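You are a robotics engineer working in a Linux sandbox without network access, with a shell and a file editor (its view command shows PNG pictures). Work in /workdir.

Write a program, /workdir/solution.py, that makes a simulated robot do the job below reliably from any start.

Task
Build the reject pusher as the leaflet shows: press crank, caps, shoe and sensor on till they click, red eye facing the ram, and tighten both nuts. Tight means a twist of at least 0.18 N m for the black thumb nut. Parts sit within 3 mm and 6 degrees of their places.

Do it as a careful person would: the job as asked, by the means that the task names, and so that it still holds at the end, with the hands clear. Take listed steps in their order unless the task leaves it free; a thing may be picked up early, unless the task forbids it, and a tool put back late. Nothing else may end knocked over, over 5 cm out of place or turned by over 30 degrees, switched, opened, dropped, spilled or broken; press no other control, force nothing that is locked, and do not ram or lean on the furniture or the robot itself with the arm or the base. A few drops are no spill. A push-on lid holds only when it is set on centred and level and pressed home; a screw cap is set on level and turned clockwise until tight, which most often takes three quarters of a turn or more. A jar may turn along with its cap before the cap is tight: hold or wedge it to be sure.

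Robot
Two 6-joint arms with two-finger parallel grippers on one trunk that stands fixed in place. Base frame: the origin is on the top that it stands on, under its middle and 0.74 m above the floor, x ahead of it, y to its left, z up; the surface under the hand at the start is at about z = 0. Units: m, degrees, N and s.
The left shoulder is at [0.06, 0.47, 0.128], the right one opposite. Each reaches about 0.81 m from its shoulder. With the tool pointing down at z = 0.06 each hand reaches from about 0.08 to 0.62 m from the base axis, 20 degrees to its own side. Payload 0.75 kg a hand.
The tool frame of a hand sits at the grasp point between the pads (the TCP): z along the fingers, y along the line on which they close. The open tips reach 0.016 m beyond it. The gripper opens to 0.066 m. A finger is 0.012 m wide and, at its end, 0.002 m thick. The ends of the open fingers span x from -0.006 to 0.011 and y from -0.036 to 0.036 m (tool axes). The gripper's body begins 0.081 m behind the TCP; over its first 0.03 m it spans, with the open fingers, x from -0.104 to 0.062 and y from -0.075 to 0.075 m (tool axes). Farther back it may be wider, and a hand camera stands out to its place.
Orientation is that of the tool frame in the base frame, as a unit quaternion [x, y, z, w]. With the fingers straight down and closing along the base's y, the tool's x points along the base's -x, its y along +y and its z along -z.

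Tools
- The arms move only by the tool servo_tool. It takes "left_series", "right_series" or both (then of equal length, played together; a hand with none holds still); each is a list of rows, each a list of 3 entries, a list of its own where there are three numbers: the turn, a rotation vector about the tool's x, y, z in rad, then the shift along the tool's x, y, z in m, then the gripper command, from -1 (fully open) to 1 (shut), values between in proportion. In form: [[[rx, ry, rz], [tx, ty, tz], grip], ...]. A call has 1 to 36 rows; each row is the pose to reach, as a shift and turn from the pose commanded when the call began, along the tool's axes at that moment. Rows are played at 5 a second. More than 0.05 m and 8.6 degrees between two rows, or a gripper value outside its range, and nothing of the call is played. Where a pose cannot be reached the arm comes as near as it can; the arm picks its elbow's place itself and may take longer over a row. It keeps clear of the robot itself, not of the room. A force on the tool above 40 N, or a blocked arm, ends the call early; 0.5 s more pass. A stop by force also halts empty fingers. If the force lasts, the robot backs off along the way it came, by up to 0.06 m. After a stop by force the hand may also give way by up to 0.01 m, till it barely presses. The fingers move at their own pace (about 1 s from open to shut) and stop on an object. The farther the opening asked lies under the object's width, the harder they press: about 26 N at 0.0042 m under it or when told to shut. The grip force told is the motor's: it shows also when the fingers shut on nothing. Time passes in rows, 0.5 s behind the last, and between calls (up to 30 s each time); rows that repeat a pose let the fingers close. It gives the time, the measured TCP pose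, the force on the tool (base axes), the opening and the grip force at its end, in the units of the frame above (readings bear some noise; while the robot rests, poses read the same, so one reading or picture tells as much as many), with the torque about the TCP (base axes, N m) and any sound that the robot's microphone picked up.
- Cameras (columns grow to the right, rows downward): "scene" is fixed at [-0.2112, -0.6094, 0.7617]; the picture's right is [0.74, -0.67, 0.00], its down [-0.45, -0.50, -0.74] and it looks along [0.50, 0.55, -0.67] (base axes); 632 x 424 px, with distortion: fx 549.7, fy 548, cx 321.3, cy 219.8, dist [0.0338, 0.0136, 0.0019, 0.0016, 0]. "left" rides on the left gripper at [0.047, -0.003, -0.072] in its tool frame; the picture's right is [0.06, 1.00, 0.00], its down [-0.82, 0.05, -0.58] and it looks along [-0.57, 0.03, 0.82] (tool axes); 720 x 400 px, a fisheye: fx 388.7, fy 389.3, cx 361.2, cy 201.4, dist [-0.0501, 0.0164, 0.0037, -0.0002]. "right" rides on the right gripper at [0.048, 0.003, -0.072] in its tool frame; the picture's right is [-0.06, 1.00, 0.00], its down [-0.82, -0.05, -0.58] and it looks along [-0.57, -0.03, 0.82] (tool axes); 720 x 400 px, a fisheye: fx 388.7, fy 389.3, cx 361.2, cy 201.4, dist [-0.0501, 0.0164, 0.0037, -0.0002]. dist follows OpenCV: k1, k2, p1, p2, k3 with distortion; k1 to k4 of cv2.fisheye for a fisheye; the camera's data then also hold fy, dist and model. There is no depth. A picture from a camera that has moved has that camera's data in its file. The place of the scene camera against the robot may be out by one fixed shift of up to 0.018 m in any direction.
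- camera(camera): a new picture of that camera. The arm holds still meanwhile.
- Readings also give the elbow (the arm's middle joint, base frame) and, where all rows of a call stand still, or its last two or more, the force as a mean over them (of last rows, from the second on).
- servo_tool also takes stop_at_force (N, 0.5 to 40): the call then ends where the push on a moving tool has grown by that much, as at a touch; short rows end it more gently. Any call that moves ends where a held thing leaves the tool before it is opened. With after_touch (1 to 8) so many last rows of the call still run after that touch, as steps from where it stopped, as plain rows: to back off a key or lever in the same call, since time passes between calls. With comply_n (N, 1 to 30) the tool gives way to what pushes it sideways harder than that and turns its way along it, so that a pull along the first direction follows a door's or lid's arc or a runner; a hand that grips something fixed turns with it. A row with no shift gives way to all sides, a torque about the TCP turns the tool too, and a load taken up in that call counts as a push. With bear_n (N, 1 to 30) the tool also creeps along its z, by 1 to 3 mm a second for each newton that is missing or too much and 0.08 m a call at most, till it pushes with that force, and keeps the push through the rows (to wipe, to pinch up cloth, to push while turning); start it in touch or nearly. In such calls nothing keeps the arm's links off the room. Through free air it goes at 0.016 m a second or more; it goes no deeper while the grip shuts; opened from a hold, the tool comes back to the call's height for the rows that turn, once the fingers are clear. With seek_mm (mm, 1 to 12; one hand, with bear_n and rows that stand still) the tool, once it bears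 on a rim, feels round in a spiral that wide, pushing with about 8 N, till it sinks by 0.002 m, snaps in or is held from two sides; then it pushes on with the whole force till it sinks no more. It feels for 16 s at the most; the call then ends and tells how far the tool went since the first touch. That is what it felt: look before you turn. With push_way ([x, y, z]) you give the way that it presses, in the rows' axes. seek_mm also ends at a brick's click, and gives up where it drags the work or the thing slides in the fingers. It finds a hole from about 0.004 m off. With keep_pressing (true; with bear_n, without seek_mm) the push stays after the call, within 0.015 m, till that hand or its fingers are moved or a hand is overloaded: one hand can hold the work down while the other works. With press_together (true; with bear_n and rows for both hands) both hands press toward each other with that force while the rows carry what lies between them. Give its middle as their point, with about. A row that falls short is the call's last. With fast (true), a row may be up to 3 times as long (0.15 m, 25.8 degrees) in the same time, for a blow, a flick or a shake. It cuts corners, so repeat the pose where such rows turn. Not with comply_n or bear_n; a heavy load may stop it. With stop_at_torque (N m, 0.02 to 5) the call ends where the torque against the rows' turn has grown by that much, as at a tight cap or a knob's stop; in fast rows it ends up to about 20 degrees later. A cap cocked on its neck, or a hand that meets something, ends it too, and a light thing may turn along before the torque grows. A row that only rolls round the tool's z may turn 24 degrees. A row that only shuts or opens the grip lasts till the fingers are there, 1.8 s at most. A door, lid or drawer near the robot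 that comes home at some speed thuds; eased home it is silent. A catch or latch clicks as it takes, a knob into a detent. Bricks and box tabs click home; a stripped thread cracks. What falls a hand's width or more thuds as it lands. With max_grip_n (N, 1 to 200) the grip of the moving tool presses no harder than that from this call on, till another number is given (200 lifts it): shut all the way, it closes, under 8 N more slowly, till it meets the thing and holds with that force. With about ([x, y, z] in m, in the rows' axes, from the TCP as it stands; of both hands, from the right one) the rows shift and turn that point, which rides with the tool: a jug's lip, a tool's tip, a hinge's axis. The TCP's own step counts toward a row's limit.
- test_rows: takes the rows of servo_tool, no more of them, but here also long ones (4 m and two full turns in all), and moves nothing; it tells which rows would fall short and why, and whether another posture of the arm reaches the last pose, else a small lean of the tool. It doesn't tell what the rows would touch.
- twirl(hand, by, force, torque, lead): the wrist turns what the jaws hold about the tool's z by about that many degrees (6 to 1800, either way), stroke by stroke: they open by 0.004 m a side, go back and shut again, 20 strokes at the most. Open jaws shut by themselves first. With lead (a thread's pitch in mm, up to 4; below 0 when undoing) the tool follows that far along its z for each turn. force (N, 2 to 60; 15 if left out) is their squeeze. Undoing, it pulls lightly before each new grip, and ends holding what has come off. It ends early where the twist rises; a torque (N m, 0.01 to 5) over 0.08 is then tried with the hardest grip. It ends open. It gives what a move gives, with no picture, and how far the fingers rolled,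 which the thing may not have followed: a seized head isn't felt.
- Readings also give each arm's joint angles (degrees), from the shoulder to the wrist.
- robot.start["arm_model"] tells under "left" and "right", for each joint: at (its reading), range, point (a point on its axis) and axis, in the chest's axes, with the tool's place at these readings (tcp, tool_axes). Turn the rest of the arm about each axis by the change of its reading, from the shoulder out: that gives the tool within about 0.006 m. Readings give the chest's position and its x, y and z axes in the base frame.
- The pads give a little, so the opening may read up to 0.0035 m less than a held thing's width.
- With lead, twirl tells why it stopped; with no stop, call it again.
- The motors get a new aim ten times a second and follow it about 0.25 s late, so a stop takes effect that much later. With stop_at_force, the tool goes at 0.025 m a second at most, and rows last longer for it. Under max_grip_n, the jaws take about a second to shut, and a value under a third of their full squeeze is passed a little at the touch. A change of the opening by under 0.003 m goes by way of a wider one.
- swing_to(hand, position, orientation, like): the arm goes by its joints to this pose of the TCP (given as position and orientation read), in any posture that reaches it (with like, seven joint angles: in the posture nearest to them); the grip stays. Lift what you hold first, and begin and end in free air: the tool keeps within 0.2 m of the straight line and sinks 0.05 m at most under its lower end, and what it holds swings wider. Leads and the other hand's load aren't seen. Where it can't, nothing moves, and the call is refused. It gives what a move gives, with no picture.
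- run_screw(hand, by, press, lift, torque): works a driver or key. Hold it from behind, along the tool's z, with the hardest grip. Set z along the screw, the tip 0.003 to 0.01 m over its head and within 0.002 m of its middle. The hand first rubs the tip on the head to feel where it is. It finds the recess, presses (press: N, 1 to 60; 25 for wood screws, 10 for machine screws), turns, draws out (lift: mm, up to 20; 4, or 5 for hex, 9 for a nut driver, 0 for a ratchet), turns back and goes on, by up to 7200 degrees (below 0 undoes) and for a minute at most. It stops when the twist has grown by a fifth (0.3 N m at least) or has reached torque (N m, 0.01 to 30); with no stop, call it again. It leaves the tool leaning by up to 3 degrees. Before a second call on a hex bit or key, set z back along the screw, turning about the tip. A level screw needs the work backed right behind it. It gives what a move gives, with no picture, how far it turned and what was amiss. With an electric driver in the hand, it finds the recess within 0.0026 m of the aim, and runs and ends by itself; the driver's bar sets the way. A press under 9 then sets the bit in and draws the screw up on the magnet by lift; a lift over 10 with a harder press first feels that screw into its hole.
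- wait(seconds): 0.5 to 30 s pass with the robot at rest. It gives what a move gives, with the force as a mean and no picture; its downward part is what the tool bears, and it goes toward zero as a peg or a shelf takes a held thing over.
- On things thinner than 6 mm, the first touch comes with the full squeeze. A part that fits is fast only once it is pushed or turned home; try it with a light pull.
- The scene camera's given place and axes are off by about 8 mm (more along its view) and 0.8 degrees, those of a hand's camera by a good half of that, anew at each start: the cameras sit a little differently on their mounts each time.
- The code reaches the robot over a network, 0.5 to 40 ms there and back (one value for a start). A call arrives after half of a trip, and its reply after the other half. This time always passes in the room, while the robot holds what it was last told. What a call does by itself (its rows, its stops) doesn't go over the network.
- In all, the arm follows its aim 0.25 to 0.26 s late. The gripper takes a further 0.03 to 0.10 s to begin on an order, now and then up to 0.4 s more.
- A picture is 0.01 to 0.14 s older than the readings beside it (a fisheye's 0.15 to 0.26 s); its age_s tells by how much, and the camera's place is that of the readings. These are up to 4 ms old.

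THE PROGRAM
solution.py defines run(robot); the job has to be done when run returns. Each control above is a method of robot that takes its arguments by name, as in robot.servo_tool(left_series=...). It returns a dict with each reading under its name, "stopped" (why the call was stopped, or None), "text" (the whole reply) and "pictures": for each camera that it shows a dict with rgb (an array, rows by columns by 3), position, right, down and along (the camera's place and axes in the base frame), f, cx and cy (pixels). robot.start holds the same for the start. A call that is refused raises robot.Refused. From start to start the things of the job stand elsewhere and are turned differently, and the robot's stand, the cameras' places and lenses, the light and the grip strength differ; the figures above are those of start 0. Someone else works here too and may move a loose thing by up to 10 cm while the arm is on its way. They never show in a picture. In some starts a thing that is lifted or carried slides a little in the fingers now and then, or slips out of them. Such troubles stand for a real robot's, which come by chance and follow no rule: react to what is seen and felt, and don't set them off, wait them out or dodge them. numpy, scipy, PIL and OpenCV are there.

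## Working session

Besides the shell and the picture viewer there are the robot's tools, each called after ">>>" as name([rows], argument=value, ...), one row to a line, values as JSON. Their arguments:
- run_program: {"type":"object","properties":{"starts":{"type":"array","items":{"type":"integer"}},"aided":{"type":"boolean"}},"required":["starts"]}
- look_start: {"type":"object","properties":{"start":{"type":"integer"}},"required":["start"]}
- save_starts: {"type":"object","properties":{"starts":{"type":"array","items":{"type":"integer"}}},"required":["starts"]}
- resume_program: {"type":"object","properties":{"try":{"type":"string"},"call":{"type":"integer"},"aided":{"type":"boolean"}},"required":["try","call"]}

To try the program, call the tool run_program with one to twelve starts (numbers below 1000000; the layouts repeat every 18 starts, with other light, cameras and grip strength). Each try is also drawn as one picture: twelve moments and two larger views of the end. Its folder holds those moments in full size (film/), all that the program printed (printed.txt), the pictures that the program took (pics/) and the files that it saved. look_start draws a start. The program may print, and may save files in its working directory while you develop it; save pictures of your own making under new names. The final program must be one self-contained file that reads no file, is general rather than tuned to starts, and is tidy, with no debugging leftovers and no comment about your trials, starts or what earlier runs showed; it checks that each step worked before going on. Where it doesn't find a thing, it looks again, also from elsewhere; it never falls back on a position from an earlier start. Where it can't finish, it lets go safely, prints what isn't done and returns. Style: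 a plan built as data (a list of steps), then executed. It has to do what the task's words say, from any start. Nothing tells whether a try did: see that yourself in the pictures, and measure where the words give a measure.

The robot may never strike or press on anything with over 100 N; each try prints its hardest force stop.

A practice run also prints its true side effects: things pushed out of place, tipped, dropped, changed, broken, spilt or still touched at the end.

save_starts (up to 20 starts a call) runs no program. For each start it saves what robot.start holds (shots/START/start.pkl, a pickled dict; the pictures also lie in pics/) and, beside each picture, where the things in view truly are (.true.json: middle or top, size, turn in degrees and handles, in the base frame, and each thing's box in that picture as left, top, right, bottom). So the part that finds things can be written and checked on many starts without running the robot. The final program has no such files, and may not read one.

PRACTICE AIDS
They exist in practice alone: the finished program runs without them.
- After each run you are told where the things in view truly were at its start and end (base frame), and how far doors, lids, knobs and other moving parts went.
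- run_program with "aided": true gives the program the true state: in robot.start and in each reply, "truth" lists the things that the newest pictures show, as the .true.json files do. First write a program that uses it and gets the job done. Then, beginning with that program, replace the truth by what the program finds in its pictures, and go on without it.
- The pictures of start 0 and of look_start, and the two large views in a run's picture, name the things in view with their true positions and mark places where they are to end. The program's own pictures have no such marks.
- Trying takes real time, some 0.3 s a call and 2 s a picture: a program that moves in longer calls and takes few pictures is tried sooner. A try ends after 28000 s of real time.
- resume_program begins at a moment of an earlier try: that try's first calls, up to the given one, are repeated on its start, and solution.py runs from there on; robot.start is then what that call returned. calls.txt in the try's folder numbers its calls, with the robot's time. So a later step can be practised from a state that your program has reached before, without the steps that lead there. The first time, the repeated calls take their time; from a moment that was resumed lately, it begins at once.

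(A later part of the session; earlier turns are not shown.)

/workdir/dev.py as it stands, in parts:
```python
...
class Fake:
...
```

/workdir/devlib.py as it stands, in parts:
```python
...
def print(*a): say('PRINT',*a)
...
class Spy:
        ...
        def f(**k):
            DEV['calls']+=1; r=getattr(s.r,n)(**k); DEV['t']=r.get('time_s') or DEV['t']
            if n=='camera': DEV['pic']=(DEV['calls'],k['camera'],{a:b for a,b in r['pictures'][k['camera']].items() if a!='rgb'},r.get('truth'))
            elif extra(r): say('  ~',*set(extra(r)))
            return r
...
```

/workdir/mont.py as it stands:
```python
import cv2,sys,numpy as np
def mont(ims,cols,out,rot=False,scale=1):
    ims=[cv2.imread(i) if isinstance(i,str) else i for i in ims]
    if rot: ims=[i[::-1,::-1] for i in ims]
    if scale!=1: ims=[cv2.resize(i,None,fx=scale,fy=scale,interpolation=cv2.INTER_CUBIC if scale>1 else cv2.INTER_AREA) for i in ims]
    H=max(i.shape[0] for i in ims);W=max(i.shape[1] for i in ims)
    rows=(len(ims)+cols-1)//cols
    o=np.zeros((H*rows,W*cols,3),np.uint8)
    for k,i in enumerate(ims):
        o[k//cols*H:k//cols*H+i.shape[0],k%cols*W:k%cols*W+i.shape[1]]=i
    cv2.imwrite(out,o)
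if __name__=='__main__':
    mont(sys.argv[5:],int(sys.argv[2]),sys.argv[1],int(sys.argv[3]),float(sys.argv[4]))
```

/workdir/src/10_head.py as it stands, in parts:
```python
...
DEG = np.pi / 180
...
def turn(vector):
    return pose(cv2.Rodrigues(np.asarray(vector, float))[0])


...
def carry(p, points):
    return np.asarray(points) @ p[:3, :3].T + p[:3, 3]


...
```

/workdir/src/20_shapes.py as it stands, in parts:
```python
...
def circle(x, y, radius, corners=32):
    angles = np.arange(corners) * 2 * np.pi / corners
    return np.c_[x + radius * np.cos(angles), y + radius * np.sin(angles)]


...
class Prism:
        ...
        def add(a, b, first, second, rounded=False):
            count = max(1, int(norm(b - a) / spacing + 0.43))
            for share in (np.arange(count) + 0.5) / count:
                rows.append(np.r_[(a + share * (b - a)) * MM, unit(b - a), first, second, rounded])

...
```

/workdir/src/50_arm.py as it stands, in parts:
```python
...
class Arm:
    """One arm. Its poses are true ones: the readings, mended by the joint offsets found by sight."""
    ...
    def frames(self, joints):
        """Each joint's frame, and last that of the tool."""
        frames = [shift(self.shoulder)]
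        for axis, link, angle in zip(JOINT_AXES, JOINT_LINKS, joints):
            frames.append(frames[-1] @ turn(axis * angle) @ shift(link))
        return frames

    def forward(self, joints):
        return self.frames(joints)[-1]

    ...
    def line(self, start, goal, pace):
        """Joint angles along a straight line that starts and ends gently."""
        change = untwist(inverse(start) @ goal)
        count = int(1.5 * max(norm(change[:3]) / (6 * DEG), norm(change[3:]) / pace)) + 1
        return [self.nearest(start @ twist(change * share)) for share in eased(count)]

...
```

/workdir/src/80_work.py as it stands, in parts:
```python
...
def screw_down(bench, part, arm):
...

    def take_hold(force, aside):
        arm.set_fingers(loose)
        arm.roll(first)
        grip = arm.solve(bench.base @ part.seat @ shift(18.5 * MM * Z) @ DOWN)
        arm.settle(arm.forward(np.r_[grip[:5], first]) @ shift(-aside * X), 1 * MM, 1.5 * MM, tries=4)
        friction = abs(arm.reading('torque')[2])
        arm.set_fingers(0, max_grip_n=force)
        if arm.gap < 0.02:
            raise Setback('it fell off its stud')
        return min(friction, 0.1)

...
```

>>> run_program(starts=[1,5,6,9,15,16], aided=true)

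```text
start 1: the program ran to its end; ended at 1164 s after 669 calls; force stops 0; side effects: none; picture: runs/020_start1/film.png
truly, at the start (base frame, m): pusher base with its motor middle [0.226, -0.003, 0.034], turned -87.0 degrees; green ram middle [0.118, 0.27, 0.023], turned 128.0 degrees; purple link middle [0.277, 0.243, 0.019], turned -98.0 degrees; white bridge middle [0.352, 0.022, 0.005], turned 143.0 degrees; pink crank disc middle [0.364, 0.269, 0.014], turned -120.0 degrees; yellow pin cap middle [0.175, -0.19, 0.015], turned 40.0 degrees; yellow pin cap middle [0.267, -0.414, 0.007], turned 20.0 degrees; black thumb nut middle [0.317, -0.414, 0.012], turned 5.0 degrees; black thumb nut middle [0.371, -0.215, 0.008], turned 83.0 degrees; pink pusher shoe middle [0.188, -0.367, 0.018], turned 134.0 degrees; blue sensor middle [0.229, 0.341, 0.024], turned -61.0 degrees; left parts board of the reject pusher middle [0.243, 0.295, 0.008], turned -98.0 degrees; leaflet middle [0.539, -0.084, 0.133], turned -97.0 degrees; right parts board of the reject pusher middle [0.252, -0.29, 0.004], turned -94.0 degrees
truly, at the end (base frame, m): pusher base with its motor middle [0.225, -0.004, 0.034], turned -88.0 degrees; green ram middle [0.228, -0.062, 0.046], turned -87.0 degrees; purple link middle [0.232, 0.032, 0.052], turned -101.0 degrees; white bridge middle [0.229, -0.066, 0.053], turned -89.0 degrees; pink crank disc middle [0.222, 0.071, 0.05], turned -88.0 degrees; yellow pin cap middle [0.24, 0.072, 0.063], turned -99.0 degrees; yellow pin cap middle [0.225, -0.007, 0.063], turned 48.0 degrees; black thumb nut middle [0.398, -0.39, 0.012], turned -90.0 degrees; black thumb nut middle [0.259, -0.065, 0.066], turned 128.0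 degrees; pink pusher shoe middle [0.188, -0.367, 0.018], turned 134.0 degrees; blue sensor middle [0.266, 0.018, 0.034], turned -88.0 degrees; right parts board of the reject pusher middle [0.252, -0.289, 0.004], turned -94.0 degrees; left parts board of the reject pusher middle [0.243, 0.296, 0.008], turned -98.0 degrees; leaflet middle [0.539, -0.084, 0.133], turned -97.0 degrees

start 5: the program ran to its end; ended at 1248 s after 700 calls; force stops 0; side effects: none; picture: runs/020_start5/film.png
truly, at the start (base frame, m): pusher base with its motor middle [0.281, 0.029, 0.034], turned -82.0 degrees; green ram middle [0.313, 0.432, 0.025], turned 64.0 degrees; purple link middle [0.309, 0.269, 0.019], turned -93.0 degrees; white bridge middle [0.126, -0.112, 0.005], turned 26.0 degrees; pink crank disc middle [0.071, 0.308, 0.014], turned -77.0 degrees; yellow pin cap middle [0.401, -0.145, 0.009], turned 161.0 degrees; yellow pin cap middle [0.362, -0.329, 0.007], turned -167.0 degrees; black thumb nut middle [0.468, -0.236, 0.008], turned -42.0 degrees; black thumb nut middle [0.053, -0.206, 0.008], turned -74.0 degrees; pink pusher shoe middle [0.215, -0.208, 0.018], turned -166.0 degrees; blue sensor middle [0.143, 0.145, 0.016], turned 1.0 degrees; leaflet middle [0.522, 0.045, 0.133], turned -90.0 degrees; left parts board of the reject pusher middle [0.272, 0.32, 0.008], turned -93.0 degrees; right parts board of the reject pusher middle [0.263, -0.246, 0.004], turned -90.0 degrees
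truly, at the end (base frame, m): pusher base with its motor middle [0.28, 0.027, 0.034], turned -83.0 degrees; green ram middle [0.288, -0.03, 0.046], turned -83.0 degrees; purple link middle [0.285, 0.064, 0.052], turned -95.0 degrees; white bridge middle [0.288, -0.035, 0.053], turned -82.0 degrees; pink crank disc middle [0.271, 0.101, 0.05], turned -83.0 degrees; yellow pin cap middle [0.281, 0.025, 0.063], turned 106.0 degrees; yellow pin cap middle [0.362, -0.329, 0.007], turned -167.0 degrees; black thumb nut middle [0.319, -0.03, 0.066], turned -172.0 degrees; black thumb nut middle [0.258, -0.038, 0.066], turned -139.0 degrees; pink pusher shoe middle [0.296, -0.091, 0.058], turned -83.0 degrees; blue sensor middle [0.318, 0.052, 0.034], turned -83.0 degrees; left parts board of the reject pusher middle [0.272, 0.32, 0.008], turned -93.0 degrees; right parts board of the reject pusher middle [0.263, -0.246, 0.004], turned -90.0 degrees; leaflet middle [0.522, 0.045, 0.133], turned -90.0 degrees

start 6: the program ran to its end; ended at 1132 s after 625 calls; force stops 0; side effects: none; picture: runs/020_start6/film.png
truly, at the start (base frame, m): pusher base with its motor middle [0.303, 0.038, 0.034], turned -90.0 degrees; green ram middle [0.375, 0.401, 0.023], turned -119.0 degrees; purple link middle [0.303, 0.266, 0.019], turned -90.0 degrees; white bridge middle [0.294, -0.205, 0.013], turned -8.0 degrees; pink crank disc middle [0.264, 0.465, 0.014], turned -116.0 degrees; yellow pin cap middle [0.326, -0.329, 0.015], turned 179.0 degrees; yellow pin cap middle [0.22, -0.401, 0.007], turned -20.0 degrees; black thumb nut middle [0.259, -0.34, 0.016], turned -149.0 degrees; black thumb nut middle [0.17, -0.011, 0.008], turned 53.0 degrees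; pink pusher shoe middle [0.393, -0.236, 0.01], turned 144.0 degrees; blue sensor middle [0.378, 0.223, 0.01], turned -12.0 degrees; leaflet middle [0.55, 0.038, 0.133], turned -80.0 degrees; right parts board of the reject pusher middle [0.249, -0.239, 0.004], turned -82.0 degrees; left parts board of the reject pusher middle [0.263, 0.314, 0.008], turned -90.0 degrees
truly, at the end (base frame, m): pusher base with its motor middle [0.294, 0.033, 0.034], turned -94.0 degrees; green ram middle [0.29, -0.024, 0.046], turned -94.0 degrees; purple link middle [0.306, 0.069, 0.052], turned -107.0 degrees; white bridge middle [0.289, -0.028, 0.054], turned -93.0 degrees; pink crank disc middle [0.3, 0.108, 0.05], turned -94.0 degrees; yellow pin cap middle [0.294, 0.031, 0.063], turned -147.0 degrees; yellow pin cap middle [0.22, -0.401, 0.007], turned -20.0 degrees; black thumb nut middle [0.3, -0.5, 0.008], turned -179.0 degrees; black thumb nut middle [0.32, -0.031, 0.066], turned 67.0 degrees; pink pusher shoe middle [0.286, -0.085, 0.058], turned -95.0 degrees; blue sensor middle [0.337, 0.05, 0.034], turned -93.0 degrees; left parts board of the reject pusher middle [0.263, 0.314, 0.008], turned -90.0 degrees; right parts board of the reject pusher middle [0.248, -0.24, 0.004], turned -82.0 degrees; leaflet middle [0.55, 0.038, 0.133], turned -80.0 degrees

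start 9: the program ran to its end; ended at 1476 s after 768 calls; force stops 0; side effects: none; picture: runs/020_start9/film.png
truly, at the start (base frame, m): pusher base with its motor middle [0.236, 0.034, 0.034], turned 34.0 degrees; green ram middle [0.133, 0.303, 0.023], turned 160.0 degrees; purple link middle [0.303, 0.266, 0.019], turned -90.0 degrees; white bridge middle [0.171, -0.338, 0.012], turned 2.0 degrees; pink crank disc middle [0.436, 0.3, 0.014], turned -84.0 degrees; yellow pin cap middle [0.252, -0.348, 0.009], turned 171.0 degrees; yellow pin cap middle [0.298, -0.387, 0.007], turned -128.0 degrees; black thumb nut middle [0.437, -0.305, 0.008], turned -49.0 degrees; black thumb nut middle [0.224, -0.411, 0.008], turned 8.0 degrees; pink pusher shoe middle [0.141, -0.208, 0.014], turned 141.0 degrees; blue sensor middle [0.179, 0.392, 0.024], turned -113.0 degrees; left parts board of the reject pusher middle [0.263, 0.314, 0.008], turned -90.0 degrees; right parts board of the reject pusher middle [0.25, -0.231, 0.004], turned -96.0 degrees; leaflet middle [0.54, -0.043, 0.133], turned -79.0 degrees
truly, at the end (base frame, m): pusher base with its motor middle [0.24, 0.037, 0.034], turned 34.0 degrees; green ram middle [0.289, 0.071, 0.046], turned 34.0 degrees; purple link middle [0.205, 0.025, 0.052], turned 21.0 degrees; white bridge middle [0.292, 0.072, 0.053], turned -146.0 degrees; pink crank disc middle [0.177, -0.005, 0.05], turned 34.0 degrees; yellow pin cap middle [0.092, 0.081, 0.009], turned 178.0 degrees; yellow pin cap middle [0.298, -0.387, 0.007], turned -128.0 degrees; black thumb nut middle [0.274, 0.097, 0.066], turned -19.0 degrees; black thumb nut middle [0.308, 0.046, 0.066], turned -85.0 degrees; pink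 pusher shoe middle [0.34, 0.105, 0.058], turned 34.0 degrees; left parts board of the reject pusher middle [0.263, 0.314, 0.008], turned -90.0 degrees; right parts board of the reject pusher middle [0.25, -0.231, 0.004], turned -96.0 degrees; leaflet middle [0.54, -0.043, 0.133], turned -79.0 degrees
truly, parts that move: spares box lid flap turns from 90 (shut) to 0 (open) degrees: -0 at the start, -0 to -0 on the way, -0 at the end

start 15: the program ran to its end; ended at 353 s after 177 calls; force stops 0; side effects: pusher ram is still touched; picture: runs/020_start15/film.png
truly, at the start (base frame, m): pusher base with its motor middle [0.263, -0.016, 0.034], turned -90.0 degrees; green ram middle [0.164, 0.14, 0.016], turned -2.0 degrees; purple link middle [0.304, 0.225, 0.019], turned -90.0 degrees; white bridge middle [0.31, -0.213, 0.013], turned 71.0 degrees; pink crank disc middle [0.024, 0.192, 0.014], turned -140.0 degrees; yellow pin cap middle [0.404, -0.366, 0.007], turned -131.0 degrees; yellow pin cap middle [0.166, -0.235, 0.01], turned -86.0 degrees; black thumb nut middle [0.302, -0.467, 0.008], turned 98.0 degrees; black thumb nut middle [0.058, -0.263, 0.008], turned 46.0 degrees; pink pusher shoe middle [0.231, -0.443, 0.01], turned 122.0 degrees; blue sensor middle [0.07, 0.264, 0.016], turned 3.0 degrees; left parts board of the reject pusher middle [0.263, 0.272, 0.008], turned -90.0 degrees; leaflet middle [0.524, -0.086, 0.133], turned -98.0 degrees; right parts board of the reject pusher middle [0.257, -0.305, 0.004], turned -93.0 degrees
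truly, at the end (base frame, m): pusher base with its motor middle [0.263, -0.016, 0.034], turned -90.0 degrees; green ram middle [0.164, 0.14, 0.081], turned -3.0 degrees; purple link middle [0.304, 0.225, 0.019], turned -90.0 degrees; white bridge middle [0.31, -0.213, 0.013], turned 71.0 degrees; pink crank disc middle [0.263, 0.059, 0.05], turned -91.0 degrees; yellow pin cap middle [0.404, -0.366, 0.007], turned -131.0 degrees; black thumb nut middle [0.302, -0.467, 0.008], turned 98.0 degrees; black thumb nut middle [0.058, -0.263, 0.008], turned 46.0 degrees; pink pusher shoe middle [0.231, -0.443, 0.01], turned 122.0 degrees; blue sensor middle [0.304, 0.004, 0.034], turned -90.0 degrees; left parts board of the reject pusher middle [0.263, 0.272, 0.008], turned -90.0 degrees

start 16: the program ran to its end; ended at 1687 s after 1059 calls; force stops 0; side effects: none; picture: runs/020_start16/film.png
truly, at the start (base frame, m): pusher base with its motor middle [0.149, -0.014, 0.034], turned 79.0 degrees; green ram middle [0.034, 0.199, 0.018], turned 18.0 degrees; purple link middle [0.303, 0.216, 0.019], turned -90.0 degrees; white bridge middle [0.173, -0.227, 0.011], turned 180.0 degrees; pink crank disc middle [0.111, 0.333, 0.014], turned 95.0 degrees; yellow pin cap middle [0.368, -0.272, 0.007], turned 152.0 degrees; yellow pin cap middle [0.376, -0.161, 0.007], turned -66.0 degrees; black thumb nut middle [0.372, 0.021, 0.008], turned -118.0 degrees; black thumb nut middle [0.244, -0.459, 0.008], turned 82.0 degrees; pink pusher shoe middle [0.356, -0.365, 0.016], turned -78.0 degrees; blue sensor middle [0.219, 0.439, 0.016], turned 154.0 degrees; leaflet middle [0.507, -0.07, 0.133], turned -90.0 degrees; left parts board of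 the reject pusher middle [0.263, 0.264, 0.008], turned -90.0 degrees; right parts board of the reject pusher middle [0.263, -0.296, 0.004], turned -90.0 degrees
truly, at the end (base frame, m): pusher base with its motor middle [0.164, 0.005, 0.034], turned 79.0 degrees; green ram middle [0.175, 0.061, 0.046], turned 79.0 degrees; purple link middle [0.284, 0.506, 0.004], turned 3.0 degrees; white bridge middle [0.175, 0.067, 0.053], turned -101.0 degrees; pink crank disc middle [0.15, -0.069, 0.05], turned 78.0 degrees; yellow pin cap middle [0.291, -0.501, 0.007], turned 0.0 degrees; yellow pin cap middle [0.329, -0.413, 0.007], turned 85.0 degrees; black thumb nut middle [0.145, 0.072, 0.066], turned -154.0 degrees; black thumb nut middle [0.206, 0.06, 0.067], turned -107.0 degrees; pink pusher shoe middle [0.373, -0.509, 0.01], turned 134.0 degrees; blue sensor middle [0.12, -0.007, 0.034], turned 80.0 degrees; right parts board of the reject pusher middle [0.263, -0.296, 0.004], turned -90.0 degrees; left parts board of the reject pusher middle [0.263, 0.264, 0.008], turned -90.0 degrees; leaflet middle [0.507, -0.07, 0.133], turned -90.0 degrees
```

```bash
cd /workdir; for d in runs/020*; do echo $d; grep -E "PRINT|CRASH|HOOK|Error|END|pop|leant|thud" $d/log.txt | cut -c1-150; done
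```

```text
runs/020_start1
[441|803s|p99] PRINT second nut: the fingers did not get round the part
[491|883s|p108] PRINT link: it does not sit in its place
[562|990s|p119]   ~ heard: pop
[639|1113s|p131] PRINT ram cap: it does not sit in its place
[663|1155s|p136] PRINT shoe: the right arm fell short
[669|1164s|p136] END cpu 105
runs/020_start15
[174|349s|p57] PRINT ram: the right arm has no free way
[177|353s|p57] CRASH Traceback (most recent call last):
[177|353s|p57] END cpu 52
runs/020_start16
[639|1110s|p108] PRINT second nut: it fell off its stud
[937|1460s|p140] PRINT link: it would not go on
[1000|1557s|p149] PRINT crank cap: it did not click
[1025|1612s|p156] PRINT ram cap: the base is not where it was seen
[1051|1668s|p163] PRINT shoe: the base is not where it was seen
[1059|1687s|p163] END cpu 119
runs/020_start5
[566|1036s|p105]   ~ the right wrist leant on something, up to 6 N
[567|1037s|p105]   ~ the right wrist leant on something, up to 7 N
[568|1038s|p105]   ~ the right wrist leant on something, up to 7 N
[569|1039s|p105]   ~ the right wrist leant on something, up to 8 N
[570|1040s|p105]   ~ the right wrist leant on something, up to 17 N
[571|1042s|p105]   ~ the right wrist leant on something, up to 17 N
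[572|1043s|p105]   ~ the right wrist leant on something, up to 14 N
[573|1044s|p105]   ~ the right wrist leant on something, up to 14 N
[574|1045s|p105]   ~ the right wrist leant on something, up to 16 N
[575|1047s|p105]   ~ the right wrist leant on something, up to 11 N
[576|1049s|p105]   ~ the right wrist leant on something, up to 5 N
[577|1050s|p105] PRINT crank cap: the right arm has no free way
[650|1167s|p114] PRINT ram cap: it does not sit in its place
[700|1248s|p123] END cpu 97
runs/020_start6
[395|743s|p96] PRINT first nut: it fell off its stud
[424|811s|p103] PRINT second nut: the base is not where it was seen
[509|955s|p119] PRINT crank cap: the fingers did not get round the part
[579|1058s|p130] PRINT ram cap: it does not sit in its place
[625|1132s|p139] END cpu 102
runs/020_start9
[105|239s|p39] PRINT sensor: it did not click
[560|1052s|p114] PRINT link: it does not sit in its place
[573|1083s|p117] PRINT crank cap: no hand can get at it
[712|1377s|p145] PRINT ram cap: it could not be set upright within reach
[768|1476s|p154] END cpu 144
```

```bash
cd /workdir && cat > mo.py <<'EOF'
from dev import *
def mot(run): return pickle.load(open(f'runs/{run}/mot.pkl','rb'))
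A={s:Arm(Fake(pickle.load(open('shots/0/start.pkl','rb'))),s) for s in ('left','right')}
if __name__=='__main__':
  for m in mot(sys.argv[1]):
    if int(sys.argv[2])<=m['call']<=int(sys.argv[3]):
        a=A[m['side']]; who=[w for w in m['who'] if w not in('follow','play')][-3:]
        if m['aim']: print(m['call'],*who[-3:-1],'want',(m['aim'][0]-m['q0'])/DEG,'err',(m['q']-m['aim'][0])/DEG,'lag',(m['cmds'][-1]-m['q'])/DEG,((a.forward(m['q'])-a.forward(m['aim'][0]))[:3,3]*1000).round(1),np.round(m['F']))
        else: print(m['call'],*who[-2:],'moved',((a.forward(m['q'])-a.forward(m['q0']))[:3,3]*1000).round(1),np.round(m['F']))
EOF
python - <<'EOF'
from mo import *
for run in ('020_start1','020_start5','020_start6','020_start9','020_start16'):
    M=mot(run); c=Counter(); n=Counter()
    for m in M:
        k=next((w for w in ('settle','lower','set_fingers','push','go','park','glide') if w in m['who']),'?'); c[k]+=m['dt']; n[k]+=1
    print(run,{k:(n[k],round(v)) for k,v in c.items()})
    for s in A:
        S=[m for m in M if m['side']==s]
        print('  ',s,'slack',np.percentile([m['slack']/DEG for m in S],[5,95],axis=0).round(1).T.tolist(),'sag',np.percentile([m['sag']/DEG for m in S],[5,95],axis=0).round(1).T.tolist())
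EOF
python mo.py 020_start1 395 441 | cut -c1-230
```

```text
020_start1 {'go': (92, 553), 'set_fingers': (69, 96), 'settle': (244, 300), 'glide': (34, 59), 'lower': (48, 73), 'push': (5, 8), 'park': (1, 3)}
   left slack [[0.1, 0.2], [0.2, 0.3], [0.3, 0.6], [0.0, 0.2], [0.1, 0.3], [0.1, 0.3]] sag [[-0.1, 0.1], [-0.1, 0.2], [0.2, 0.7], [-0.1, 0.2], [-0.3, 0.1], [-0.1, 0.1]]
   right slack [[0.1, 0.3], [0.2, 0.7], [0.2, 0.9], [0.0, 0.2], [0.1, 0.4], [0.1, 0.3]] sag [[-0.5, 0.3], [-1.6, 0.2], [-0.6, 1.3], [-0.2, 0.9], [-0.9, 0.1], [-2.0, 0.0]]
020_start5 {'go': (89, 527), 'set_fingers': (80, 116), 'settle': (265, 323), 'glide': (31, 56), 'lower': (50, 76), 'push': (4, 6), 'park': (1, 5)}
   left slack [[0.1, 0.3], [0.1, 0.3], [0.3, 0.5], [0.0, 0.2], [0.1, 0.3], [0.1, 0.3]] sag [[-0.2, 0.1], [-0.2, 0.3], [0.1, 0.4], [-0.1, 0.2], [-0.1, 0.3], [-0.2, 0.1]]
   right slack [[0.1, 0.2], [0.3, 0.7], [0.2, 0.6], [0.0, 0.2], [0.1, 0.3], [0.1, 0.3]] sag [[-0.2, 0.2], [-1.1, 0.1], [-0.5, 0.6], [-0.4, 0.3], [-0.1, 0.8], [-1.1, 0.1]]
020_start6 {'go': (98, 566), 'set_fingers': (72, 96), 'settle': (187, 236), 'glide': (38, 68), 'lower': (59, 89), 'push': (2, 3), 'park': (1, 5)}
   left slack [[0.1, 0.2], [0.1, 0.3], [0.3, 0.5], [0.1, 0.2], [0.1, 0.3], [0.1, 0.3]] sag [[-0.1, 0.1], [-0.1, 0.2], [-0.1, 0.5], [-0.1, 0.2], [-0.1, 0.1], [-0.3, 0.1]]
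   right slack [[0.0, 0.2], [0.3, 0.5], [0.2, 0.5], [0.0, 0.2], [0.1, 0.3], [0.1, 0.3]] sag [[-0.2, 0.3], [-1.0, 0.1], [-0.5, 0.5], [-0.1, 1.0], [-0.3, 0.3], [-1.1, 0.1]]
020_start9 {'go': (119, 718), 'set_fingers': (102, 160), 'settle': (220, 274), 'glide': (41, 73), 'lower': (62, 94), 'push': (6, 9), 'park': (1, 11)}
   left slack [[0.1, 0.2], [0.1, 0.3], [0.3, 0.6], [0.0, 0.2], [0.1, 0.3], [0.1, 0.3]] sag [[-0.1, 0.1], [-1.1, 0.0], [-0.1, 0.5], [-0.2, 0.3], [-0.3, 0.1], [-0.7, 0.1]]
   right slack [[0.1, 0.2], [0.2, 0.4], [0.3, 0.6], [0.1, 0.2], [0.1, 0.3], [0.1, 0.2]] sag [[-0.1, 0.3], [-0.3, 0.2], [0.2, 1.0], [-0.1, 0.2], [-0.3, 0.1], [-0.2, 0.1]]
020_start16 {'go': (106, 635), 'set_fingers': (99, 133), 'settle': (483, 577), 'glide': (49, 83), 'lower': (63, 96), 'push': (6, 9), 'park': (1, 2)}
   left slack [[0.1, 0.2], [0.2, 0.4], [0.3, 0.6], [0.0, 0.2], [0.1, 0.3], [0.1, 0.3]] sag [[-0.1, 0.1], [-1.0, 0.1], [-0.7, 0.5], [-0.4, 0.1], [-0.3, 0.5], [-0.4, 0.1]]
   right slack [[0.1, 0.2], [0.3, 0.5], [0.3, 0.5], [0.0, 0.2], [0.1, 0.4], [0.1, 0.3]] sag [[-0.1, 0.2], [-0.1, 0.2], [0.1, 0.7], [-0.1, 0.2], [-0.2, 0.4], [-0.3, 0.1]]
395 pick_up go want [ -14.33    0.09    8.44   11.73  -12.23 -218.64] err [-0.12  0.3  -0.84  0.62  0.04 -1.02] lag [ 0.1  -0.11  1.22 -0.62 -0.02  1.24] [4.4 2.4 1.9] [2. 0. 6.]
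397 set_fingers safe moved [-0.9  0.7 -1.2] [-4. -1.  1.]
398 settle glide want [ 0.36  1.48  2.83 -0.96 -4.09  1.54] err [-0.13  0.27 -0.76  1.    0.26 -1.34] lag [ 0.48 -0.2   1.34 -1.19 -0.26  2.29] [3.1 3.2 1.6] [0. 0. 5.]
399 settle glide want [ 0.13 -0.27  0.76 -1.   -0.26  1.34] err [ 0.18  0.31 -0.56  0.39  0.04 -0.7 ] lag [ 0.22 -1.69  1.35 -0.78 -0.14  1.84] [2.6 2.7 0.6] [ 9.  2. -1.]
400 settle glide want [-0.18 -0.31  0.56 -0.39 -0.04  0.7 ] err [ 0.19  0.32 -0.27  0.19  0.03 -0.25] lag [-0.16 -1.82  1.26 -0.74 -0.14  1.53] [ 0.9  1.7 -0.5] [11.  3. -2.]
401 settle glide want [-0.19 -0.32  0.27 -0.19 -0.03  0.25] err [ 0.18  0.27 -0.17  0.19 -0.03 -0.26] lag [-0.24 -1.9   1.26 -0.81 -0.09  1.59] [ 0.5  1.6 -0.7] [11.  3. -3.]
402 settle glide want [-0.18 -0.27  0.17 -0.19  0.03  0.26] err [-0.25  0.17 -0.07  0.28  0.19 -0.42] lag [ 0.13 -1.91  1.23 -0.98  0.1   1.82] [-0.4 -0.4 -0.5] [ 8.  3. -5.]
404 settle glide want [ 0.31  2.51  2.37 -0.23 -5.18  0.43] err [ 0.13  0.36 -0.41  0.37  0.41 -0.38] lag [ 0.19 -0.51  1.6  -1.14 -0.54  1.88] [ 0.4  1.8 -0.1] [ 2. -0.  5.]
405 settle glide want [-0.13 -0.36  0.41 -0.37 -0.41  0.38] err [-0.05  0.28 -0.01  0.22 -0.13 -0.13] lag [ 0.01 -2.11  1.36 -1.08 -0.16  1.73] [-0.1  0.4 -1.3] [ 9.  2. -4.]
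406 settle glide want [ 0.05 -0.28  0.01 -0.22  0.13  0.13] err [-0.09  0.32 -0.16  0.28  0.29 -0.21] lag [ 0.35 -2.26  0.93 -1.2  -0.1   1.84] [-0.6  0.3 -0.8] [ 1.  1. -8.]
407 settle glide want [ 0.09 -0.32  0.16 -0.28 -0.29  0.21] err [-0.05  0.06 -0.08  0.22  0.16 -0.13] lag [ 0.35 -2.13  1.44 -1.21 -0.43  1.82] [-0.2  0.4  0.1] [11.  3. -4.]
408 set_fingers safe moved [ 0.   0.1 -0.1] [12.  1. -0.]
409 pick_up glide want [ 0.   -3.28 -1.83 -0.05  5.12  0.08] err [-0.01 -0.07 -0.61 -0.09 -0.12 -0.13] lag [ 0.17 -2.02  0.47 -0.95  0.18  1.85] [4.5 0.7 2.5] [ 0. -1. -9.]
411 set_down go want [ -0.78   9.74 -11.86  -0.72  -3.26  95.17] err [ 0.05  0.12 -0.03 -0.09  0.07  0.3 ] lag [-0.06 -0.53  1.47 -0.91 -0.4   1.45] [-0.2 -0.  -0.6] [ 2. -0.  5.]
413 settle glide want [-0.06  1.93  1.33  0.06 -3.47 -0.33] err [ 0.01 -0.26  0.19  0.33 -0.17 -0.23] lag [-0.04 -0.21  1.27 -0.92 -0.19  1.27] [-0.5  1.   0.7] [ 1. -0.  6.]
414 lower glide want [-0.01  0.52 -0.04 -0.34 -0.25  0.23] err [-0.   -0.   -0.59  0.45  0.22 -0.2 ] lag [-0.03 -0.36  0.68 -1.45 -0.51  1.86] [2.9 1.8 2.4] [-10.  -2.   2.]
415 set_fingers safe moved [-0.1  0.1  0. ] [1. 2. 2.]
416 let_go glide want [-0.02 -3.92 -2.62 -0.02  6.53  0.01] err [-0.01 -0.23 -0.51  0.09  0.15 -0.19] lag [-0.03 -2.1   0.56 -1.09 -0.04  1.77] [2.8 0.8 3.6] [-0.  1. -8.]
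417 set_fingers safe moved [-0.1  0.2  0.1] [ 2.  1. -1.]
418 shoot go want [  7.11   8.93 -20.15  -7.04  25.94 143.78] err [ 0.11 -0.12 -0.48 -0.18  0.02  0.17] lag [ 0.2  -0.3   0.73 -0.86  0.04  1.49] [2.3 0.9 2.8] [-6. -2. -0.]
420 shoot go want [  6.05 -20.28  27.17  -9.46 -24.1  -77.87] err [-0.32 -0.46  0.41  0.11 -0.48 -0.34] lag [ 0.59 -1.54  1.07 -1.08  0.18  1.45] [-0.2 -1.4  0.5] [10.  5.  0.]
422 shoot go want [ -27.21    3.91   -4.38   32.66    2.97 -162.07] err [ 0.44  0.41 -0.2   0.02  0.35  0.56] lag [-0.45 -0.63  0.6  -0.74 -0.25  0.7 ] [-0.5  2.7 -1.4] [-10.   2.  -0.]
424 pick_up go want [ 38.13  -4.01  27.48 -82.02 -27.97 -10.55] err [-0.34 -0.79  0.51 -0.55 -1.6  -0.01] lag [ 0.69  0.51  0.82 -0.47  1.43  1.58] [-0.1  2.3  1.1] [-0.  3.  7.]
426 set_fingers safe moved [ 0.  -0.3 -0.7] [0. 2. 5.]
427 settle glide want [-2.11  4.6  -0.9  -5.6  -1.26  4.87] err [-0.37 -0.36  0.4  -1.29 -1.37  1.56] lag [0.24 0.28 0.03 0.48 1.32 0.02] [0.7 1.8 0.2] [-9. -4.  4.]
428 settle glide want [ 0.37  0.36 -0.4   1.29  1.37 -1.56] err [-0.16 -0.23  0.15 -0.86 -1.12  0.88] lag [0.66 0.29 0.12 0.27 1.35 0.12] [1.  2.8 0.4] [-7. -7.  1.]
429 settle glide want [ 0.16  0.23 -0.15  0.86  1.12 -0.88] err [-0.14 -0.21  0.09 -0.8  -1.1   0.82] lag [ 0.71  0.36  0.12  0.41  1.53 -0.02] [1.2 3.  0.5] [-6. -6.  1.]
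430 settle glide want [ 0.14  0.21 -0.09  0.8   1.1  -0.82] err [-0.06 -0.22  0.05 -0.64 -0.96  0.2 ] lag [0.69 0.45 0.13 0.45 1.59 0.41] [1.1 3.1 0.7] [-5. -5.  1.]
431 settle glide want [ 0.06  0.22 -0.05  0.64  0.96 -0.2 ] err [-0.   -0.12 -0.07  0.39 -0.83 -0.61] lag [ 0.66  0.45  0.25 -0.42  1.66  1.16] [-0.   3.  -0.3] [-6. -5.  2.]
432 settle glide want [ 0.    0.12  0.07 -0.39  0.83  0.61] err [-0.09 -0.1   0.25 -0.34 -0.67  0.26] lag [ 0.54  0.48  0.82 -0.16  1.7   1.02] [-0.6  1.  -0.9] [2. 1. 4.]
433 settle glide want [ 0.09  0.1  -0.25  0.34  0.67 -0.26] err [ 0.19  0.08 -0.22  0.51  0.07 -0.33] lag [ 0.47  0.34  0.38 -0.66  1.16  1.06] [0.1 1.4 0. ] [-7. -8.  2.]
434 settle glide want [-0.19 -0.08  0.22 -0.51 -0.07  0.33] err [-0.12 -0.13  0.01 -0.12 -0.64  0.19] lag [ 0.15 -1.27  0.98 -0.3   0.96  1.02] [0.5 1.6 0.1] [ 8.  9. -4.]
436 settle glide want [ 0.18  0.12  0.    0.12  0.65 -0.16] err [-0.26 -0.17  0.05 -0.31 -0.51 -0.28] lag [ 0.85  0.56  0.59 -0.01  1.76  1.12] [0.8 0.3 0.6] [-2. -1.  3.]
437 settle glide want [ 0.26  0.17 -0.05  0.31  0.51  0.28] err [ 0.1   0.06  0.08 -0.78 -0.03  0.79] lag [0.59 0.4  0.19 0.58 1.48 0.37] [0.5 0.6 0.2] [-4. -4.  2.]
438 settle glide want [-2.9   5.07 -1.14 -7.42 -2.56  6.1 ] err [ 0.31 -0.56  0.3  -0.55 -0.29  0.49] lag [-0.21  0.98 -0.09  0.25  0.87  0.49] [-0.7  2.5  2.1] [-22.  -3.  15.]
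439 settle glide want [-0.31  0.56 -0.3   0.55  0.29 -0.49] err [ 0.41 -0.31  0.02 -0.5   0.04  0.55] lag [-0.42  0.94  0.07  0.56  1.46  0.21] [0.5 2.8 2.3] [-18.  -3.  16.]
440 settle glide want [-0.41  0.31 -0.02  0.5  -0.04 -0.55] err [ 0.35 -0.28 -0.15  0.15 -0.04 -0.15] lag [-0.46  1.04  0.47  0.11  0.73  0.71] [0.6 2.9 2.1] [-17.  -1.  14.]
441 settle glide want [-0.35  0.28  0.15 -0.15  0.04  0.15] err [ 0.3  -0.34 -0.12  0.21 -0.1  -0.  ] lag [-0.49  1.21  1.07 -0.28  1.58  0.83] [0.5 2.7 2.2] [-8.  4. 18.]
```

```bash
cd /workdir && cat > t.py <<'EOF'
from mo import *
D=[]
for k,run in enumerate(('020_start1','020_start5','020_start6','020_start9','020_start16','020_start15')):
    M=mot(run); bad=set()
    for m in M:
        if 'take_hold' in m['who']: bad.add(m['side'])
        if m['aim'] and m['aim'][1] and m['side'] not in bad: m['run']=k; D.append(m)
print(len(D))
W,H=400,260; im=np.full((H*4,W*3,3),255,np.uint8); col=[(255,0,0),(0,160,0),(0,0,255),(200,0,200),(0,160,160),(0,0,0)]
for j in range(6):
  for row in (0,1):
    ox,oy=j%3*W+W//2,(j//3*2+row)*H+H//2; sc=45 if j==1 else 100
    cv2.line(im,(ox-190,oy),(ox+190,oy),(200,)*3); cv2.line(im,(ox,oy-120),(ox,oy+120),(200,)*3); cv2.putText(im,f'j{j+1} '+('lag vs moved','moved vs cmd-q0')[row],(ox-190,oy-110),0,.45,(0,0,0))
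    for g in (-1,1): cv2.line(im,(ox-5,oy+g*sc),(ox+5,oy+g*sc),(0,0,0))
    for m in D:
        mv=(m['q']-m['q0'])[j]/DEG; lag=(m['cmds'][-1]-m['q'])[j]/DEG
        if row==0: x,y=np.arcsinh(mv*5)*25,lag*sc
        elif abs(mv)<1.2 and m['aim'][2]<3: x,y=(m['cmds'][-1]-m['q0'])[j]/DEG*sc,mv*100
        else: continue
        cv2.circle(im,(int(ox+x),int(oy-y)),1,col[m['run']],-1)
cv2.imwrite('v/a.png',im); pickle.dump(D,open('v/D.pkl','wb'))
EOF
python t.py
```

```text
1318
```

View /workdir/v/a.png

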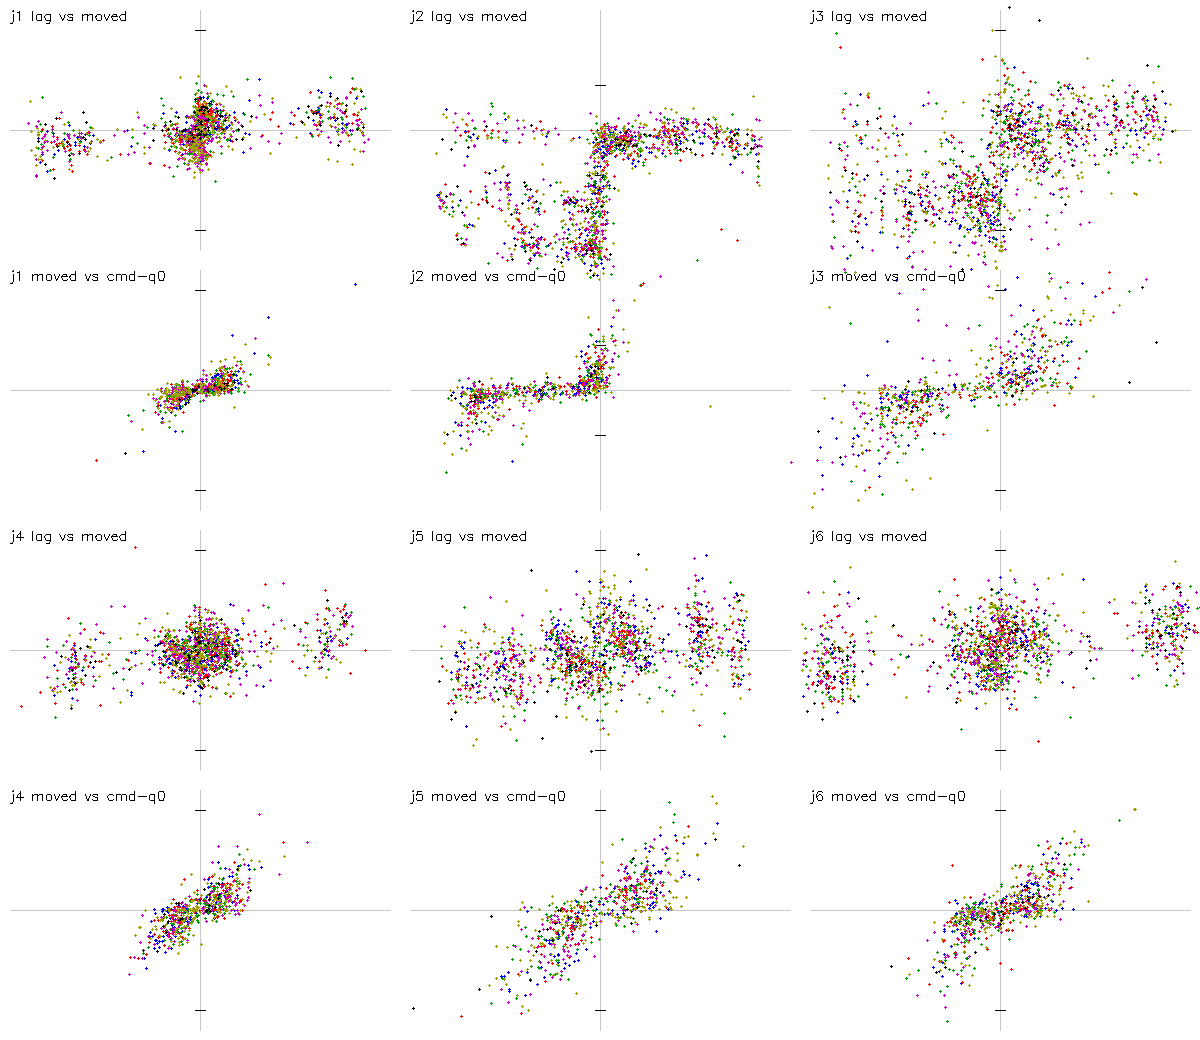

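```bash
cd /workdir && cat > t.py <<'EOF'
from mo import *
D=pickle.load(open('v/D.pkl','rb'))
S=[m for m in D if 'settle' in m['who']]
def cart(m,a,b):
    A_=A[m['side']]; d=(A_.forward(a)-A_.forward(b))[:3,3]*1000; return carry(turn(-Z*m['q'][0]),d)
E=np.array([cart(m,m['q'],m['aim'][0]) for m in S]); Wn=np.array([cart(m,m['aim'][0],m['q0']) for m in S]); w=norm(Wn,axis=1)
for lo,hi in ((0,1),(1,2),(2,5),(5,100)):
    k=(w>lo)&(w<hi); print(lo,hi,k.sum(),'want rms',np.sqrt((Wn[k]**2).mean(0)),'err mean',E[k].mean(0),'sd',1.48*np.median(abs(E[k]-np.median(E[k],0)),0))
L=[m for r in ('020_start1','020_start5','020_start6','020_start9','020_start16') for m in mot(r) if 'lower' in m['who'] and m['call']<270]
E=np.array([cart(m,m['q'],m['aim'][0]) for m in L]); print('lower',E.mean(0),E.std(0))
# lag model
for j in range(6):
    rows=[];y=[];rn=[]
    for m in S:
        mv=(m['q']-m['q0'])[j]/DEG; want=(m['aim'][0]-m['q0'])[j]/DEG
        if abs(want)<(.5 if j in(1,2,4) else .3): continue
        a=A[m['side']]; F=a.frames(m['q']); r=[norm((f[:3,3]-a.shoulder)[:2]) for f in F]; s=np.sign(want)
        g=[r[3],r[2]*np.sign(m['q'][1]+.196)] if j==1 else [r[3]-r[2]] if j==2 else []
        rows.append([1,s]+g+[s*x for x in g]); y.append((m['cmds'][-1]-m['q'])[j]/DEG); rn.append(m['run']*2+(m['side']=='left'))
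    Xr,y,rn=np.array(rows),np.array(y),np.array(rn); c=np.linalg.lstsq(Xr,y,rcond=None)[0]; res=y-Xr@c
    print(j+1,len(y),c,'sd',res.std().round(2),'by arm slack',np.array([(res*Xr[:,1])[rn==k].mean() for k in np.unique(rn)]))
EOF
python t.py
```

```text
0 1 153 want rms [0.44 0.48 0.41] err mean [-0.   -0.04 -0.02] sd [0.47 0.48 0.68]
1 2 305 want rms [0.75 0.65 1.03] err mean [ 0.02  0.06 -0.19] sd [0.67 0.55 0.94]
2 5 153 want rms [1.19 0.8  2.52] err mean [-0.06  0.02 -0.3 ] sd [0.75 0.44 1.33]
5 100 134 want rms [ 3.51  2.4  24.31] err mean [-0.08  0.04 -0.09] sd [0.66 0.61 0.84]
lower [-0.11 -0.05  0.9 ] [0.53 0.36 1.17]
1 48 [-0.   0.2] sd 0.19 by arm slack [-0.02  0.17 -0.01 -0.02 -0.17 -0.07  0.15 -0.16 -0.08]
2 135 [-0.52  1.29 -0.69 -2.95 -2.58  5.68] sd 0.18 by arm slack [ 0.05 -0.07  0.13 -0.09  0.04 -0.05  0.06  0.01  0.07  0.01 -0.2  -0.04]
3 201 [ 0.24  0.12 -2.48  1.41] sd 0.32 by arm slack [-0.11  0.   -0.15  0.1  -0.06  0.02 -0.07 -0.13  0.07 -0.02 -0.3   0.26]
4 70 [0.   0.24] sd 0.17 by arm slack [-0.01 -0.18 -0.19 -0.11  0.01  0.09 -0.13  0.08  0.   -0.01 -0.01]
5 188 [0.04 0.29] sd 0.26 by arm slack [-0.04 -0.06 -0.18  0.   -0.06 -0.02  0.05 -0.09  0.11 -0.13  0.35  0.28]
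6 145 [0.08 0.21] sd 0.28 by arm slack [ 0.22  0.03  0.02 -0.07 -0.08 -0.05  0.03  0.   -0.03  0.07 -0.16  0.06]
```

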